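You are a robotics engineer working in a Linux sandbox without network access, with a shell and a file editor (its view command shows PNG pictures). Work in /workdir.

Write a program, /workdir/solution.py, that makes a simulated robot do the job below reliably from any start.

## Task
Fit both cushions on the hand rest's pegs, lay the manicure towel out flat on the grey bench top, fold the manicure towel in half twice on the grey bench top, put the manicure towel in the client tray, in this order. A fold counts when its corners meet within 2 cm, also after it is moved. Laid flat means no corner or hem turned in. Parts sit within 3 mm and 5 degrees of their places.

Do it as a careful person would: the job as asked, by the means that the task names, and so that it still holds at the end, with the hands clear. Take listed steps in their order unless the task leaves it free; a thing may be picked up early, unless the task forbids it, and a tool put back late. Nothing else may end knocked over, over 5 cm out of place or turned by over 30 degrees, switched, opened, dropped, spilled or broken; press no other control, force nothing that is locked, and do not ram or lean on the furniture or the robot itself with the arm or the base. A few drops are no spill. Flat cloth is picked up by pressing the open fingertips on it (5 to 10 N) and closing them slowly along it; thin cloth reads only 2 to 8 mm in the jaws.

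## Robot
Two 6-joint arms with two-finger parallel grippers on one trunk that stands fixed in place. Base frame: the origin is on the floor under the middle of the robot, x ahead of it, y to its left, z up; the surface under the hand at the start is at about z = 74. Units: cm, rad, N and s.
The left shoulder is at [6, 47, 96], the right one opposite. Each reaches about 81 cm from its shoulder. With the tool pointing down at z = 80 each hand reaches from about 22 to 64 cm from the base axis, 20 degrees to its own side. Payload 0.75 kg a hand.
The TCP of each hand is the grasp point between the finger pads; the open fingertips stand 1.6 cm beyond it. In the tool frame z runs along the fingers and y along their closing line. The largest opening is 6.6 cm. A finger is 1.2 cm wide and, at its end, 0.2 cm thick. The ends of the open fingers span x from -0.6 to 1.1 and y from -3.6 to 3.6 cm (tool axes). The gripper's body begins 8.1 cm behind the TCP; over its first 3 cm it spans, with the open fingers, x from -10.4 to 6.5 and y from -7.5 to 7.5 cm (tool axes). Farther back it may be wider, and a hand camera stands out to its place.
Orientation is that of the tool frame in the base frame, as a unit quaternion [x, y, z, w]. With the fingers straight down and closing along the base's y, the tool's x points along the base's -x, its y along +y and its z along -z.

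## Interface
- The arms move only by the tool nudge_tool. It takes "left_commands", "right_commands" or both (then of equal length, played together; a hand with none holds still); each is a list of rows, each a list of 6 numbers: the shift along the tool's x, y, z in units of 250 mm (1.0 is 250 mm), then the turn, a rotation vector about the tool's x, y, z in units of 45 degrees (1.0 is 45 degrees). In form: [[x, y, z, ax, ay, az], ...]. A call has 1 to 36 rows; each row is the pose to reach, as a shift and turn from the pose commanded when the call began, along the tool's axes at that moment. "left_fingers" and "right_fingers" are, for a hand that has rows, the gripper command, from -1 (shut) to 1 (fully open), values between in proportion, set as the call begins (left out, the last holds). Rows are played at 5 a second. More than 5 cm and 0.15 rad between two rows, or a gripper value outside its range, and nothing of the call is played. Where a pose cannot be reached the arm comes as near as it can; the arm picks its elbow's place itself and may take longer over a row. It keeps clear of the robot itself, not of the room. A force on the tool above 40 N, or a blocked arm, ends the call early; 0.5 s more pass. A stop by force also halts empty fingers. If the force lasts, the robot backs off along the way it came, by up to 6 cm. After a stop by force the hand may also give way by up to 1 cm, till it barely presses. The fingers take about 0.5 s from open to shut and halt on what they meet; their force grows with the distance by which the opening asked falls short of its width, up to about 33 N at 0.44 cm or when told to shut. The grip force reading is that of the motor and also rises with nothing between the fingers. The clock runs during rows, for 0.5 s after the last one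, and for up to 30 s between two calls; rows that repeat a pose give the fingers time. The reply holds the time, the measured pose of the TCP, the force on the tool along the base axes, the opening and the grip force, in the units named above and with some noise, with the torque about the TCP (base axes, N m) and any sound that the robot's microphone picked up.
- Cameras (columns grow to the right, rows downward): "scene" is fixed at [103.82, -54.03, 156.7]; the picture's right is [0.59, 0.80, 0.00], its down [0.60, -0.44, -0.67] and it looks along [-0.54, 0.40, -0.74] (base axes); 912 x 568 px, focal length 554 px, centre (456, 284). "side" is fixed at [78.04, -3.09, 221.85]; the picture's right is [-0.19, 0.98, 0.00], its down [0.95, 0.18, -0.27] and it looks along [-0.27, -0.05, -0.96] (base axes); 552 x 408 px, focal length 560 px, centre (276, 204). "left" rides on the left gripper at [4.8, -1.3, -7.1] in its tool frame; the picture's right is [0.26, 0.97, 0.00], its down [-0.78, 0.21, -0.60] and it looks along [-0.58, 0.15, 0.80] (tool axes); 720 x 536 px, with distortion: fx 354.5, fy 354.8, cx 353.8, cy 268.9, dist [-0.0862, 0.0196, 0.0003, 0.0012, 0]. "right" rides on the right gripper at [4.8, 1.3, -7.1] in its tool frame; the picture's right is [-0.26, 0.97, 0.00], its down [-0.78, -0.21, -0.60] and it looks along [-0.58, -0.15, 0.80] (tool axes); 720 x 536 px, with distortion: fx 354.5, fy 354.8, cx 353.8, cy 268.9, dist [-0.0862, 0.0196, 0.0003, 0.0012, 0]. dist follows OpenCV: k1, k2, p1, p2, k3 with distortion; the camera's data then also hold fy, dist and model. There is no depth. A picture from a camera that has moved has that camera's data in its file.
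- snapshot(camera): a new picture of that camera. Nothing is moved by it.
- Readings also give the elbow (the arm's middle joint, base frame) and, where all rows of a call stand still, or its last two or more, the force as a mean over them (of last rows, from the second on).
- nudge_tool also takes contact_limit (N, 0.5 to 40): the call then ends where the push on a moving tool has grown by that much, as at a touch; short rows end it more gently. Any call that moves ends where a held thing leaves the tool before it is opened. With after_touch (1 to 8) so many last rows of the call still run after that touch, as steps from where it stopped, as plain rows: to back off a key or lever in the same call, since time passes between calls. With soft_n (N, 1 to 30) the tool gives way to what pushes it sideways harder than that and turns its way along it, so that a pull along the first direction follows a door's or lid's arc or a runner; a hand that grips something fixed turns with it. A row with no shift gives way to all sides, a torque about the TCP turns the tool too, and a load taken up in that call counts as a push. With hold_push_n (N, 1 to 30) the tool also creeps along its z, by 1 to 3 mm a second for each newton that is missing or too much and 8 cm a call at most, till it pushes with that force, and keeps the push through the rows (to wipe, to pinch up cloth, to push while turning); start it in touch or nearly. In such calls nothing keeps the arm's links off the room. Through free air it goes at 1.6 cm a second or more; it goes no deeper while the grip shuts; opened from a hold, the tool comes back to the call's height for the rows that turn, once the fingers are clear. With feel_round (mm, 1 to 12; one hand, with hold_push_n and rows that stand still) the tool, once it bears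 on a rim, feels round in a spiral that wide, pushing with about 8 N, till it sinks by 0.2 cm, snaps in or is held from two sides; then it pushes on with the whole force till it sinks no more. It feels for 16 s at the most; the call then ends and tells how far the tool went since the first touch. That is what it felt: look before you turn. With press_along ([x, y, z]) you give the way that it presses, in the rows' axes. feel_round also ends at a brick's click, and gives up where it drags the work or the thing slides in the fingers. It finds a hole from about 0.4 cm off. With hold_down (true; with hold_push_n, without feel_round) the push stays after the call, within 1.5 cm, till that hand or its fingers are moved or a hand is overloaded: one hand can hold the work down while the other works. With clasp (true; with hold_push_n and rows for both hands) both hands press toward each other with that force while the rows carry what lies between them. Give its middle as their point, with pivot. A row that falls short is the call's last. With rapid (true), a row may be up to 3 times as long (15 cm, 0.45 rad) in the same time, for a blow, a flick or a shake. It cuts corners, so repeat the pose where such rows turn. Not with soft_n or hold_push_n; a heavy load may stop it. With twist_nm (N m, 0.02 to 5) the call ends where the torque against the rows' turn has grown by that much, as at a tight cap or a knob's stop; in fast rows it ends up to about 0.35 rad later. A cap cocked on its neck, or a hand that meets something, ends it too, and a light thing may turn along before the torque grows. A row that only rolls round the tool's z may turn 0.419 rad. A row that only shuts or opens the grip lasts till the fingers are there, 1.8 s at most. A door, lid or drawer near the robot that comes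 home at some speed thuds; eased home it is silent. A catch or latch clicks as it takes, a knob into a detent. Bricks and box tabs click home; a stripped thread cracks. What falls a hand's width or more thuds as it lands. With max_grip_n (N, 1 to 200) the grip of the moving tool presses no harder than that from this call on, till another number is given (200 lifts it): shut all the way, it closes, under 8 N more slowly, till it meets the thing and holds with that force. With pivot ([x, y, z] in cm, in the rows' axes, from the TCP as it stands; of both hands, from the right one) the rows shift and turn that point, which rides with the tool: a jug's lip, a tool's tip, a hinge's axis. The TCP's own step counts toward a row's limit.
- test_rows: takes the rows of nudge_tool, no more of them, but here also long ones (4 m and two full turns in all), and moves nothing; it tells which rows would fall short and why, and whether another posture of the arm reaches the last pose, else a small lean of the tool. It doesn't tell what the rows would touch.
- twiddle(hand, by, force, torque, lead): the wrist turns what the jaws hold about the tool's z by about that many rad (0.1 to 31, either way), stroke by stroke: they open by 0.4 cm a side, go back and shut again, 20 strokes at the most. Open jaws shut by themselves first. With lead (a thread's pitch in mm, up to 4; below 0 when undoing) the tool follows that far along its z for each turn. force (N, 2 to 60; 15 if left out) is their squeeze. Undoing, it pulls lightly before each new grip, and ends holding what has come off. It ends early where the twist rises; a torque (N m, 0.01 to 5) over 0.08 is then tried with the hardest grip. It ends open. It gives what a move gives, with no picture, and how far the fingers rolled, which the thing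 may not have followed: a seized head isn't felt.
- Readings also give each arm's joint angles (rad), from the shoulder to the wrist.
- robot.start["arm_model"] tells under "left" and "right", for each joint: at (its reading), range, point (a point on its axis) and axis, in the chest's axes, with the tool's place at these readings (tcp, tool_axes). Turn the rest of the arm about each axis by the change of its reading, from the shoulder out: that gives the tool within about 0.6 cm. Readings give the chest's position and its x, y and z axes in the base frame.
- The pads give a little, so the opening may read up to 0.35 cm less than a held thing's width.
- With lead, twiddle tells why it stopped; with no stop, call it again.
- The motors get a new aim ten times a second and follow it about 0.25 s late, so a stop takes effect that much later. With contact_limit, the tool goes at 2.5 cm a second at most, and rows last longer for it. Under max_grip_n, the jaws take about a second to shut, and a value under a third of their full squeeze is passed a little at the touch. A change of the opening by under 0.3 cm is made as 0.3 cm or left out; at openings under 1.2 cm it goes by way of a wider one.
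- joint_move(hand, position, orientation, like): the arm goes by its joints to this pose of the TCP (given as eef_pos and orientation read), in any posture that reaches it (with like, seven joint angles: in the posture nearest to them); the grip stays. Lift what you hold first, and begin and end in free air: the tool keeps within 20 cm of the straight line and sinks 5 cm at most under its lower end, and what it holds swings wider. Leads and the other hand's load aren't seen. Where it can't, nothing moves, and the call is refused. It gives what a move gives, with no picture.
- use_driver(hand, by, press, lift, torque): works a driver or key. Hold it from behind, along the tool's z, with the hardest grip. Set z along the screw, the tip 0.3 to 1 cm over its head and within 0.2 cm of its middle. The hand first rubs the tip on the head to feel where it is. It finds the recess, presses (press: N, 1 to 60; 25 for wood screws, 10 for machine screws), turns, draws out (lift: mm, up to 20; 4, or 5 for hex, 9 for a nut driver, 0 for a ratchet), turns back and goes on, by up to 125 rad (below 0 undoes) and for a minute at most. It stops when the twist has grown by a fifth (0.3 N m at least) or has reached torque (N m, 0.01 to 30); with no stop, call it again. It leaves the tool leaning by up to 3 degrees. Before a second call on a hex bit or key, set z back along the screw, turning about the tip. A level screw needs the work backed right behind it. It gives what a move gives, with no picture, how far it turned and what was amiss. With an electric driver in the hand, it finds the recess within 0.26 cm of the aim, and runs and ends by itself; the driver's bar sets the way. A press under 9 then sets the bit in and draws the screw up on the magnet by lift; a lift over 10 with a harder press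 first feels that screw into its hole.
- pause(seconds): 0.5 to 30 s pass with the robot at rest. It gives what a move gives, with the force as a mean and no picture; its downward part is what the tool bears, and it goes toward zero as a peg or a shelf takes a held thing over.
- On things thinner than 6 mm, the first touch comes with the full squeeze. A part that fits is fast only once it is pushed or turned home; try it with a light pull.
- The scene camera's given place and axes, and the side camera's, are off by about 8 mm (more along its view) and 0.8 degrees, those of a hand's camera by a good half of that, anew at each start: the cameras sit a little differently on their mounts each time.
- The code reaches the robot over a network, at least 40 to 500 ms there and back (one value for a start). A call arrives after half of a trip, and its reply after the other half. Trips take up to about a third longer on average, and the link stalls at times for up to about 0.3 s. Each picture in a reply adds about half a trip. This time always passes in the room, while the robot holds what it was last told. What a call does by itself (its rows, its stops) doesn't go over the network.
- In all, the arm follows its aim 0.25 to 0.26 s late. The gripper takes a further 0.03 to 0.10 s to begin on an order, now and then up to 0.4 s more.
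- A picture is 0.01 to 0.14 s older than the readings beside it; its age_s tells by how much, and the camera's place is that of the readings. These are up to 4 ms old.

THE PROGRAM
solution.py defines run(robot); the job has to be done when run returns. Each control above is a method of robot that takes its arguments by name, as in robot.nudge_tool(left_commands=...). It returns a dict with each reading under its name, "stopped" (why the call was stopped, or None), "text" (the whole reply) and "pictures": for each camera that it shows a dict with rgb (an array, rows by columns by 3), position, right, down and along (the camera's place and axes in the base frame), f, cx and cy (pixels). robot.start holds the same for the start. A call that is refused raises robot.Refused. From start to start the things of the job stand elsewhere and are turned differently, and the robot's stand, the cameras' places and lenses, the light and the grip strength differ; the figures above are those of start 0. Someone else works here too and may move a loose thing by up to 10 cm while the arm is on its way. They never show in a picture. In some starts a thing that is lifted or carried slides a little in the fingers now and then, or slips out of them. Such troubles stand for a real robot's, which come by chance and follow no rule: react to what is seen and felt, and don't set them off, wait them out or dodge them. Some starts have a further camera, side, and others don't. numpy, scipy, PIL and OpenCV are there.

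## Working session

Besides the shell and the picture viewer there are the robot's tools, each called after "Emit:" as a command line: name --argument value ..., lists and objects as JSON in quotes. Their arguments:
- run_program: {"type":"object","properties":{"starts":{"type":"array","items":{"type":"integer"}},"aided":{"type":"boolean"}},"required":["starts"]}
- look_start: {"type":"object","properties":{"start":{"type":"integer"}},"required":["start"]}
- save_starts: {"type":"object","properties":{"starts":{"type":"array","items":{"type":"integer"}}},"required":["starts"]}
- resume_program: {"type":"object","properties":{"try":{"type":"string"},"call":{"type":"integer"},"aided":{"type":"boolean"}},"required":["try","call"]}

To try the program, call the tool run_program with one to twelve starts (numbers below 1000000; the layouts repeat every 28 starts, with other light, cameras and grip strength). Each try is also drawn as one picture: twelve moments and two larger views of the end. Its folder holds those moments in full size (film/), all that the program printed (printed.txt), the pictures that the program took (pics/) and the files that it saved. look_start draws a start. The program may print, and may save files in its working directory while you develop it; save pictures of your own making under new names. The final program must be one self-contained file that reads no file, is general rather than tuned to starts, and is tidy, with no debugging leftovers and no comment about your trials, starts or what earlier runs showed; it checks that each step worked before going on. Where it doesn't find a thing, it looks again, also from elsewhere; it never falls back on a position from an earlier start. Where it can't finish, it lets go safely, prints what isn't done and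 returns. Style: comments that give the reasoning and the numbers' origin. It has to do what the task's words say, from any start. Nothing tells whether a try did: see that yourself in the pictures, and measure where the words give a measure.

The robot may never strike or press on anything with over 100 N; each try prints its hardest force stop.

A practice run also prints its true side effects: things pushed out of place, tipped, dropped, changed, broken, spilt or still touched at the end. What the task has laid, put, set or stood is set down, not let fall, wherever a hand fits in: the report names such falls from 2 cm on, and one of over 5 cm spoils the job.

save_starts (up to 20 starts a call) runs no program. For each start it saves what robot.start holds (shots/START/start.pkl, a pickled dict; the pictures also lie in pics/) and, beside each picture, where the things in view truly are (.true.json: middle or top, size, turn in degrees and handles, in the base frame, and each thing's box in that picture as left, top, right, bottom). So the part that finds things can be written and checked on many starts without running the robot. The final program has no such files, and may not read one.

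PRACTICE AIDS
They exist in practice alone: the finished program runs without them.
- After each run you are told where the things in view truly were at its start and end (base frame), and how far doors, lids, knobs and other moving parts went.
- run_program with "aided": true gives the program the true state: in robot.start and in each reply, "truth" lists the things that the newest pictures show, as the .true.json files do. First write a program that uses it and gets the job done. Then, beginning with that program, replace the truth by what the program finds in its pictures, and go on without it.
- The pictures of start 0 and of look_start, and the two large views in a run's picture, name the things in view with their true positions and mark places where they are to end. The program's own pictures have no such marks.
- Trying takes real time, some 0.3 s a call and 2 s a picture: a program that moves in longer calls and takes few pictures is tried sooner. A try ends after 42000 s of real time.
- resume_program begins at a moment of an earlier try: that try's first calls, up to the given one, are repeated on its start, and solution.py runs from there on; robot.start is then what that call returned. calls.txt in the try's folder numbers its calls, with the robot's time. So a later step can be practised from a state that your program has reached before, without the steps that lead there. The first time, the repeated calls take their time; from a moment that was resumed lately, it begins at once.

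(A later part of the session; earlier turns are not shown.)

```bash
cd /workdir; cat src/75_room.py src/80_towel.py dev/h.py dev/t1.py dev/x.py dev/t2.py dev/t5.py
```

```text
# ---------------------------------------------------------------- the tray and the free space

def rectangle(half, count):
    """Points along the four sides of a rectangle, short of its corners, and their outward normals."""
    normals = np.array([[1.0, 0], [0, 1], [-1, 0], [0, -1]])[:, None]
    along = np.linspace(-0.8, 0.8, count)[:, None] * normals[..., ::-1]
    return (normals + along) * half, normals + 0 * along


def placed(place, points):
    """Points of a thing's own plan, put where it stands."""
    return points @ about_z(place[2])[:2, :2].T + place[:2]


def unplaced(place, points):
    return (points - place[:2]) @ about_z(place[2])[:2, :2]


def light_at(view, points, height):
    """The log brightness at places over the bench; nan where they are hidden or out of view."""
    heights = np.full(points.shape[:-1] + (1,), BENCH_Z + height)
    pixels, seen = view.pixels(np.concatenate([points, heights], -1))
    light = sample(view.brightness, pixels)
    return np.where(seen & (light > DARK), np.log(light + 1), np.nan)


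def spot_tray(view):
    """The place where a rectangle of the tray's size is brighter inside on all sides, or None."""
    low, high = SEARCH_AREA[0] - 20, SEARCH_AREA[1] + 20
    xs, ys = np.arange(low[0], high[0], 0.5), np.arange(low[1], high[1], 0.5)
    light = light_at(view, grid(xs, ys).reshape(len(xs), len(ys), 2), TRAY_RIM / 2)
    middles = grid(*[np.arange(a, b) for a, b in zip(*SEARCH_AREA)])
    rim, outward = rectangle(TRAY_HALF, 7)
    best = (0.3, None)  # the tray's inside is some 40 % brighter than the bench
    for yaw in np.radians(np.arange(0, 180, 6)):
        cells = [2 * (middles[:, None, None] + placed([0, 0, yaw], rim + by * outward) - low) + 0.5
                 for by in (-2.2, 1.5)]
        inside, outside = (light[tuple(np.moveaxis(c.astype(int), -1, 0))] for c in cells)
        sides = np.nan_to_num(np.clip(inside - outside, -0.4, 0.4)).mean(-1)
        scores = sides.mean(-1) + sides.min(-1)
        if scores.max() > best[0]:
            best = (scores.max(), np.r_[middles[scores.argmax()], yaw])
    return best[1]


def measure_tray(view, place):
    """The tray's place by its rim, seen from over it; None if the rim is not near `place`."""
    rim, outward = (a.reshape(-1, 2) for a in rectangle(TRAY_HALF, 25))
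    values = {"tray": np.array(place)}
    for reach in (3.0, 1.2, 0.8):
        steps = np.arange(-reach, reach, 0.1)
        points = placed(values["tray"], rim[:, None] + steps[:, None] * outward[:, None])
        light = light_at(view, points, TRAY_RIM)
        fall = np.nan_to_num(light[:, :-4] - light[:, 4:])
        edge = points[np.arange(len(rim)), fall.argmax(1) + 2][fall.max(1) > 0.15]
        if len(edge) < 35:
            return None

        def misfit(values, scale):
            return box_distance(unplaced(values["tray"], edge), TRAY_HALF)
        robust_fit([(["tray"], misfit)], values, {"tray": (place, PLACE_PRIOR)}, (reach / 2, 0.2))
    log("tray", values["tray"], len(edge), np.percentile(np.abs(misfit(values, 1)), [50, 75]))  # DEBUG
    return values["tray"] if np.median(np.abs(misfit(values, 1))) < 0.4 else None


def find_tray(rig):
    """Spot the tray, then measure it with the right hand's camera."""
    for view in views_from_anywhere(rig):
        place = spot_tray(view)
        if place is None:
            continue
        middle = at_height(place, 0)
        rig.rise(["right"], 14)
        poses = (rig.gaze("right", middle + np.r_[ahead * direction(heading), 0], heading, lean, 40)
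                 for ahead, lean in ((8, -0.25), (8, -0.1), (4, 0.05), (0, 0.2))
                 for heading in [bearing(rig, "right", middle)])
        pose = max(poses, key=lambda pose: min(rig.arms["right"].ease(pose), 0.5) - (pose.p[0] < 22))
        rig.travel({"right": pose}, grips={"right": MAX_OPENING})
        close = rig.look("right")
        for guess in (spot_tray(close), place):
            measured = None if guess is None else measure_tray(close, guess)
            if measured is not None:
                return measured
    raise Failed("the tray is not to be seen")


def find_bench_edge(rig):
    """x of the bench's near edge: where the floor, or the robot, gives way to plain grey."""
    xs, ys = np.arange(8, 50, 0.25), np.arange(-30, 31, 2)
    for view in views_from_anywhere(rig):
        pixels, seen = view.pixels(grid(xs, ys, [BENCH_Z]))
        red, blue, light = (sample(a, pixels) for a in (view.red, view.blue, view.brightness))
        grey = seen & (np.abs(red) < 0.06) & (np.abs(blue) < 0.09) & (light > DARK)
        grey &= light > 0.65 * np.median(light[grey]) if grey.any() else False
        grey, seen = (a.reshape(len(xs), len(ys)) for a in (grey, seen))
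        step = np.where(grey, 1, -1.0 * seen).mean(1)
        rise = np.correlate(step, np.repeat([-1, 1], 12) / 24, "valid")
        if rise.max() > 0.35:
            return xs[rise.argmax() + 12]
    raise Failed("the bench's edge is not to be seen")


def tray_route(rig, tray, goal):
    """The right hand's poses that take the tray to a goal by the wall that suits the arm best."""
    arm, options = rig.arms["right"], []
    change = np.r_[goal[:2] - tray[:2], wrap(goal[2] - tray[2], np.pi)]
    places = [flat_pose(tray + share * change) for share in np.linspace(0, 1, 9)]
    for rim, outward in zip(*(a[:, 1] for a in rectangle(TRAY_HALF, 3))):
        for turn in (-np.pi / 2, np.pi / 2):
            grip = tip_pose(np.r_[rim - 0.3 * outward, TRAY_FLOOR + 0.7],
                            tool_axes(angle_of(outward) + turn))
            route = [place @ grip for place in places]
            rolls = [arm.joints(pose)[5] for pose in route]
            ease = min(min(arm.ease(pose), arm.ease(pose.shifted(6 * UP)), (pose.p[0] - 24) / 4)
                       for pose in route)
            # The long walls are nearer to the middle, so the tray twists less in the jaws.
            score = min(ease, 0.7) - 0.02 * norm(rim) - 0.03 * np.abs(rolls).max()
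            options.append((score - 9 * (ease < 0 or np.abs(np.diff(rolls)).max() > 1), route))
    score, route = max(options, key=lambda option: option[0])
    if score < -5:
        raise Failed("the tray is out of reach")
    return route


def slide_tray(rig, tray, goal):
    """Take the tray by the middle of a wall and slide it over the bench."""
    route = tray_route(rig, tray, goal)
    rig.rise(["right"], 10)
    rig.travel({"right": route[0].shifted(6 * UP)}, grips={"right": 3.5})
    rig.settle("right", route[0].shifted(2 * UP), 0.25)
    rig.move("right", route[0], speed=1.0)
    rig.grip("right", 0, max_grip_n=33)
    rig.move("right", *route[1:], speed=1.5)
    rig.grip("right", 3.0)
    rig.rise(["right"], 10)
# ---------------------------------------------------------------- handling cloth

PRESS = 8.0         # N on the open fingertips; the task gives 5 to 10
CLOTH_IN_JAWS = 0.08    # shut on nothing the jaws read about 0, on one layer 0.16


def reach_pose(rig, hand, point, heading=None, lean=0.0):
    """Fingertips at a point, as near to the wanted turn as the arm holds with ease.

    Where the arm needs more reach, the tool leans away from its shoulder.
    """
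    arm, outward = rig.arms[hand], bearing(rig, hand, point)
    wanted = tool_axes(outward if heading is None else heading, lean)
    poses = [tip_pose(point, about_z(outward) @ about_y(-tilt) @ about_z(-outward) @ wanted)
             for tilt in np.radians(np.arange(0, 90, 3))]
    return next((pose for pose in poses if arm.ease(pose) > 0.6), max(poses, key=arm.ease))


def level_pose(rig, hand, point, heading, lean=0.1, opening=4.0, obstacles=(), period=np.pi):
    """Fingertips at a point with the closing line level, turned as near as may be to a heading."""
    arm, outward = rig.arms[hand], bearing(rig, hand, point)
    best = (-np.inf, None)
    for turn in np.radians(np.arange(-110, 111, 5)):
        off = abs(wrap(outward + turn - heading, period))
        for tilt in np.radians(np.arange(-20, 56, 5)):
            score = -1.2 * off - abs(tilt - lean) - 0.1 * abs(turn)
            if score < best[0]:
                continue
            pose = tip_pose(point, tool_axes(outward + turn, tilt))
            ease = min(arm.ease(pose), arm.ease(pose.shifted(4 * UP)))
            score -= 2 * max(0.7 - ease, 0) + 9 * (ease < 0)
            if score > best[0]:
                score -= 1.5 * max(1.0 - clearance(pose, opening, obstacles), 0)
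                best = max(best, (score, pose), key=lambda option: option[0])
    if arm.ease(best[1]) < 0:
        raise Failed("the towel is out of reach")
    return best[1]


def pinch(rig, hand, pose, opening):
    """Press the open fingertips on the cloth where a pose puts them, and shut them slowly."""
    rig.settle(hand, pose.shifted(1.5 * UP), 0.25)
    rig.move(hand, pose.shifted(0.1 * UP), speed=0.6)
    press = {"hold_push_n": PRESS, "press_along": (pose.R.T @ -UP).tolist()}
    rig.hold([hand], 6, **press)
    log("  pressed", rig.tips(hand) - pose.apply(TIP), rig.arms[hand].force)  # DEBUG
    rig.hold([hand], 8, {hand: 0}, max_grip_n=33, **press)
    log("  shut", rig.tips(hand) - pose.apply(TIP), rig.arms[hand].force, rig.arms[hand].opening)  # DEBUG
    # The push leaves the command under the bench, so this lift mostly takes that back.
    rig.move(hand, rig.pose(hand).shifted(3 * UP), speed=1.0)
    log("  up", rig.tips(hand) - pose.apply(TIP), rig.arms[hand].opening)  # DEBUG


def towel_edge(view, height=0.2):
    """The towel's outline in a view as places on the bench, but for where a hand hides it."""
    tint = cv2.GaussianBlur(view.rgb @ np.float32(TINTS["towel"]), (0, 0), 0.7)
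    edge = [np.zeros((0, 2))]
    for contour in view.contours("towel"):
        points, outward = snap_to_edge(contour, tint)
        # A contact shadow is dark only for some pixels, a finger for many.
        true = np.max([sample(view.brightness, points + k * outward) for k in (5, 12)], 0) > DARK
        true &= sample(view.fingers, points + 3 * outward) == 0
        true &= ((contour > 4) & (contour < view.size - 5)).all(1)
        if true.sum() > 20:
            edge.append(view.on_plane(points[true], height))
    edge = np.concatenate(edge)
    return edge[((edge > SEARCH_AREA[0] - 5) & (edge < SEARCH_AREA[1] + 5)).all(1)]


def find_tip(points, near, outward, within):
    """The outline's farthest point in a direction near a place, and the way that it points."""
    points = points[norm(points - near) < within]
    if len(points) < 20:
        raise Failed("the towel's tip is not where it should be")
    tip = points[np.argmax(points @ direction(outward))]
    flanks = points[np.abs(norm(points - tip) - 3.5) < 1.0] - tip
    if len(flanks) < 2:
        return tip, outward
    turns = wrap(np.arctan2(-flanks[:, 1], -flanks[:, 0]) - outward)
    return tip, outward + (turns.min() + turns.max()) / 2


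# dev harness
import pickle,time,base64,traceback
np.set_printoptions(precision=2,suppress=True,linewidth=200)
_TIMES=open('times.txt','w')
class Counter:
    def __init__(s,robot,n=0,start=None):
        s.r=robot; s.n=n; s.start=start or robot.start; s.Refused=robot.Refused; s.last=robot.start; s.truth={}; s.log=[]
    def __getattr__(s,k):
        f=getattr(s.r,k)
        def g(**a):
            s.n+=1; w=time.time(); r=f(**a); s.last=r; s.t=r.get('time',s.__dict__.get('t',0)); print(s.n,k,'%.1f %.1f'%(s.t,time.time()-w),file=_TIMES,flush=True)
            if r.get('stopped') and not a.get('feel_round'): print(f'   [{s.n}] STOP',r['stopped'])
            for key in r:
                if 'out of reach' in key: print(f'   [{s.n}]',key)
            for l in r['text'].splitlines():
                if 'sound' in l or 'heard' in l: print(f'   [{s.n}]',l)
            for t in r.get('truth',[]) or []: s.truth[t['name'] if 'name' in t else str(t)[:20]]=t
            return r
        return g
_look=Rig.look
LOOKS=[]
def _look2(self,camera):
    v=_look(self,camera)
    LOOKS.append(dict(n=self.robot.n,camera=camera,pose=tuple(v.pose),given=tuple(v.given),grey=v.grey,truth=self.robot.last.get('truth'),hands={h:tuple(self.pose(h)) for h in HANDS},opening={h:self.arms[h].opening for h in HANDS}))
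    pickle.dump(LOOKS,open('looks.pkl','wb'))
    return v
Rig.look=_look2
def checkpoint(rig,name,**extra):
    n=rig.robot.n
    st=dict(n=n,values=rig.values,greys=rig.greys,fixed=rig.fixed_cameras,extra=extra,
      more={k:v for k,v in rig.__dict__.items() if k not in ('robot','arms','fixed_cameras','priors','sightings','greys','values','first_views')},
      arms={h:{k:(('P',)+tuple(v) if isinstance(v,Pose) else v) for k,v in a.__dict__.items()} for h,a in rig.arms.items()})
    pickle.dump(st,open(f'cp_{name}.pkl','wb')); name.isdigit() or log(f'== checkpoint {name} call {n}')
def restore(robot,blob):
    st=pickle.loads(base64.b64decode(blob)); rig=Rig.__new__(Rig)
    rig.robot=Counter(robot,st['n']); rig.values=st['values']; rig.greys=st['greys']; rig.fixed_cameras=st['fixed']; rig.priors={}; rig.sightings=[]; rig.arms={}
    rig.__dict__.update(st['more'])
    for h,d in st['arms'].items():
        a=Arm.__new__(Arm); a.__dict__.update({k:(Pose(*v[1:]) if isinstance(v,tuple) and len(v) and isinstance(v[0],str) else v) for k,v in d.items()}); rig.arms[h]=a
    return rig,st['extra']
def show_cal(rig):
    for k,v in rig.values.items(): log(k,np.degrees(v) if 'joints' in k else (np.r_[v[:3],np.degrees(v[3:])] if len(v)==6 else np.r_[v[:2],np.degrees(v[2])]))
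    log('res',np.array([np.median(abs(f(rig.values,1))) for _,f in rig.sightings]))
_LOG=open('log.txt','w')
def log(*a): print(*a,file=_LOG,flush=True)
def things(rig,name): return [t for t in (rig.robot.last.get('truth') or []) if t['name']==name]

def guarded(f):
    def g(robot):
        try: f(robot)
        except Exception as e: log(traceback.format_exc()); print('EXC',repr(e))
    return g
def tw(rig,tag='',cam='scene'):
    v=rig.look(cam); t=things(rig,'manicure towel')
    if t: log(tag,'n',rig.robot.n,'corners',t[0]['own_corners'],'open',t[0]['lies_open'],'top',t[0]['top_z'],'jaws',[rig.arms[h].opening for h in HANDS],'tips',rig.tips('left'),rig.tips('right'))
    checkpoint(rig,str(rig.robot.n))
    return np.array(t[0]['own_corners']) if t else None
import copy
def probe(rig,paths):
    arms=copy.deepcopy(rig.arms)
    call={h+'_commands':rig.rows(h,p) for h,p in paths.items()}
    rig.arms=arms
    r=rig.robot.r.test_rows(**call); return r['text'] if isinstance(r,dict) else r
_T0=time.time()
def clock(rig,tag=''): log('clock',tag,'wall %.0f sim %.0f n %d'%(time.time()-_T0,getattr(rig.robot,'__dict__').get('t',0),rig.robot.n))
@guarded
def run(robot):
    rig=Rig(Counter(robot))
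    calibrate(rig); show_cal(rig); checkpoint(rig,'cal')
    fit_cushions(rig)
    rig.park(); checkpoint(rig,'cush')
def grab_tip(rig,hand,near,outward,depth=1.4,op=3.5,hd=None):
    rig.rise([hand],10)
    h=bearing(rig,hand,near)
    rig.travel({hand:rig.gaze(hand,at_height(near,0),h,0.1,24)},grips={hand:6.6})
    tip,out=find_tip(towel_edge(rig.look(hand)),near,outward,8)
    log('tip',tip,np.degrees(out))
    pose=level_pose(rig,hand,at_height(tip-depth*direction(out),0),out if hd is None else hd,0.1,op,[rest_obstacle(rig)])
    log('pose',np.degrees(angle_of(pose.R[:,1]))-90,np.degrees(np.arccos(-pose.R[2,2])))
    rig.travel({hand:pose.shifted(4*UP)},grips={hand:op})
    pinch(rig,hand,pose,op); rig.look(hand)
    return tip
def run_two(rig,goals,speed=2):
    rig.follow({h:[g[h] for g in goals] for h in HANDS},speed=speed)
def shake(rig,hands,by,n=3):
    P={h:rig.pose(h) for h in hands}
    rig.play({h:[P[h].shifted(np.array(by)*k) for k in [1,1,-1,-1]*n+[0,0,0]] for h in hands},rapid=True)
def both(rig,x,yc,h,d,hd=None,lean=.2): return {k:reach_pose(rig,k,at_height((x,yc+side(k)*d/2),h),hd,lean) for k in HANDS}
def overview(rig,hand,near,yc):
    rig.park([other(hand)]); rig.rise([hand],14)
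    hd=side(hand)*np.radians(-15)
    pose=reach_pose(rig,hand,at_height((near+0,yc+side(hand)*10),42),hd,0.1)
    rig.travel({hand:pose},grips={hand:6.6}); return rig.look(hand)
def pinch_at(rig,hand,xy,hd,op=4,lean=.1):
    pose=level_pose(rig,hand,at_height(xy,0),hd,lean,op,[rest_obstacle(rig)])
    log('pose',hand,np.degrees(angle_of(pose.R[:,1]))-90,np.degrees(np.arccos(-pose.R[2,2])))
    rig.travel({hand:pose.shifted(4*UP)},grips={hand:op}); pinch(rig,hand,pose,op); return pose
def see_tip(rig,hand,near,outward):
    rig.rise([hand],10); h=bearing(rig,hand,near)
    rig.travel({hand:rig.gaze(hand,at_height(near,0),h,0.15,24)},grips={hand:6.6})
    tip,out=find_tip(towel_edge(rig.look(hand)),near,outward,8); log('tip',tip,np.degrees(out)); return tip,out
OFF=np.array([.7,.25])
def unpinch(rig,hands,op=4.5,press=5):
    for h in hands:
        p=rig.pose(h); low=p.shifted((BENCH_Z+0.3-rig.tips(h)[2])*UP)
        rig.move(h,low,speed=.6)
        pr={"hold_push_n":press,"press_along":(p.R.T@-UP).tolist()}
        rig.hold([h],5,**pr)
        rig.hold([h],6,{h:op},**pr)
        log(' unpinch',h,rig.tips(h),rig.arms[h].opening,rig.arms[h].force)
        rig.move(h,rig.pose(h).shifted(4*UP),speed=1.0)
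def pinch_tip(rig,hand,near,outward,tries=((2.4,3.2),(3.0,4.0),(3.8,5.0)),hd=None):
    for depth,op in tries:
        near,outward=see_tip(rig,hand,near,outward)
        pose=pinch_at(rig,hand,near-depth*direction(outward),outward if hd is None else hd,op)
        if rig.arms[hand].opening>CLOTH_IN_JAWS: return pose
    raise Failed('missed')
def fold_x(rig,near,far,L,n,yc,op=4.0,tag=''):
    P={}
    for h,pt,hd,ln in (('right',far,0,.1),('left',near,0,.45)):
        P[h]=pinch_at(rig,h,pt,hd,op,ln)
    tw(rig,tag+'pinched')
    T={h:rig.tips(h)[:2] for h in HANDS}; d=norm(far-near); c=(far+near)/2; psi0=angle_of(far-near)
    H={h:angle_of(P[h].R[:,1])-np.pi/2-psi0 for h in HANDS}
    def B(c,hh,psi):
        return {h:reach_pose(rig,h,at_height(np.array(c)-side(h)*d/2*direction(psi),hh),H[h]+psi,.45 if h=='left' else 0) for h in HANDS}
    run_two(rig,[B(c,5,psi0),B(c,L+4,psi0)],1.5); rig.hold(HANDS,3); tw(rig,tag+'hang')
    e=np.array([n+L+10,yc])
    run_two(rig,[B(c+(e-c)*s,L+4,psi0+(-np.pi/2-psi0)*s) for s in np.linspace(0,1,7)[1:]],2); rig.hold(HANDS,5); tw(rig,tag+'turned')
    Q=lambda x,hh: B((x,yc),hh,-np.pi/2)
    run_two(rig,[Q(n+L+10,L+1.5),Q(n+L-4,L-3),Q(n+1,1.5)],2.5); run_two(rig,[Q(n,.6)],1); tw(rig,tag+'laid')
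    rig.hold(HANDS,4,{h:3 for h in HANDS}); rig.rise(HANDS,10,speed=1.5); rig.park(); c=tw(rig,tag+'folded'); rig.look('side')
    return c
def grab_tip(rig,hand,near,outward):
    rig.rise([hand],10)
    h=bearing(rig,hand,near)
    rig.travel({hand:rig.gaze(hand,at_height(near,0),h,0.1,26)},grips={hand:6.6})
    tip,out=find_tip(towel_edge(rig.look(hand)),near,outward,15)
    log('tip',tip,np.degrees(out))
    hd=h+wrap(out-h,np.pi)
    pose=reach_pose(rig,hand,at_height(tip-2.2*direction(out),0),hd,0.15)
    rig.travel({hand:pose.shifted(5*UP)},grips={hand:4.5}); rig.look(hand)
    pinch(rig,hand,pose,4.5); rig.look(hand)
    return tip
def trail(rig,hand,a,b):
    rig.rise([hand],14)
    rig.travel({hand:reach_pose(rig,hand,at_height(a,48))}); rig.hold([hand],5); tw(rig,'hang')
    rig.move(hand,*[reach_pose(rig,hand,at_height(a+(b-a)*s,48-46*s)) for s in np.linspace(0,1,8)[1:]],speed=2.5)
    return tw(rig,'trailed')
@guarded
def run(robot):
    rig,_=restore(robot,BLOB); x0=29
    c=tw(rig,'start'); mid=np.array(things(rig,'manicure towel')[0]['centre'][:2])
    pose=reach_pose(rig,'left',at_height(mid,0.5))
    rig.travel({'left':pose.shifted(10*UP)})
    rig.move('left',pose,speed=1.0); log('in heap',rig.tips('left'),rig.arms['left'].force)
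    rig.grip('left',0,max_grip_n=33); log('jaws',rig.arms['left'].opening)
    a,b=np.array([x0+11,-12.]),np.array([x0+11,36.])
    for k in range(3):
        trail(rig,'left',a,b)
        pts=towel_edge(rig.look('scene')); tip=pts[np.argmin(pts[:,1])]; d=norm(tip-rig.tips('left')[:2]); log('d',d,tip)
        if d>39: break
        rig.grip('left',4); rig.rise(['left'],10)
        grab_tip(rig,'left',tip,-np.pi/2)
    grab_tip(rig,'right',tip,-np.pi/2); tw(rig,'both')
    checkpoint(rig,'diag')
    d=norm((rig.tips('left')-rig.tips('right'))[:2]); log('span',d); yc=-3
    def both(x,h,d): return {hd:reach_pose(rig,hd,at_height((x,yc+side(hd)*d/2),h),lean=0.2) for hd in HANDS}
    rig.rise(HANDS,26,speed=2); rig.travel(both(x0+26,26,d),speed=2); rig.hold(HANDS,5); tw(rig,'M hang')
    st=[both(x0+26-22*s,22-20*s,d) for s in np.linspace(0,1,5)]
    rig.follow({h:[p[h] for p in st] for h in HANDS},speed=2); tw(rig,'M laid'); rig.look('side')
    checkpoint(rig,'M')
@guarded
def run(robot):
    rig,_=restore(robot,BLOB); x0=29.7; yc=-5.5
    rig.grip('right',3); rig.rise(['right'],14)
    tray=find_tray(rig); slide_tray(rig,tray,3.5); c=tw(rig,'right free')
    pinch_tip(rig,'right',c[1,:2]+OFF,0); tw(rig,'adjacent')
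    d=norm(rig.tips('left')-rig.tips('right')); log('span',d); d=34.2
    B=lambda x,hh: {h:reach_pose(rig,h,at_height((x,yc+side(h)*d/2),hh),-side(h)*np.pi/4,.1) for h in HANDS}
    rig.rise(HANDS,15,speed=2); run_two(rig,[B(45,36)]); tw(rig,'sheet'); shake(rig,HANDS,[3,0,0],2); tw(rig,'shaken')
    n=x0+4
    run_two(rig,[B(n+30,30)]); rig.hold(HANDS,3); run_two(rig,[B(n+29,27),B(n+20,23),B(n+1,1.5)],3.2); run_two(rig,[B(n,.5)],1); tw(rig,'laid')
    unpinch(rig,HANDS); rig.rise(HANDS,10,speed=1.5); rig.park(); tw(rig,'free'); rig.look('side')
```

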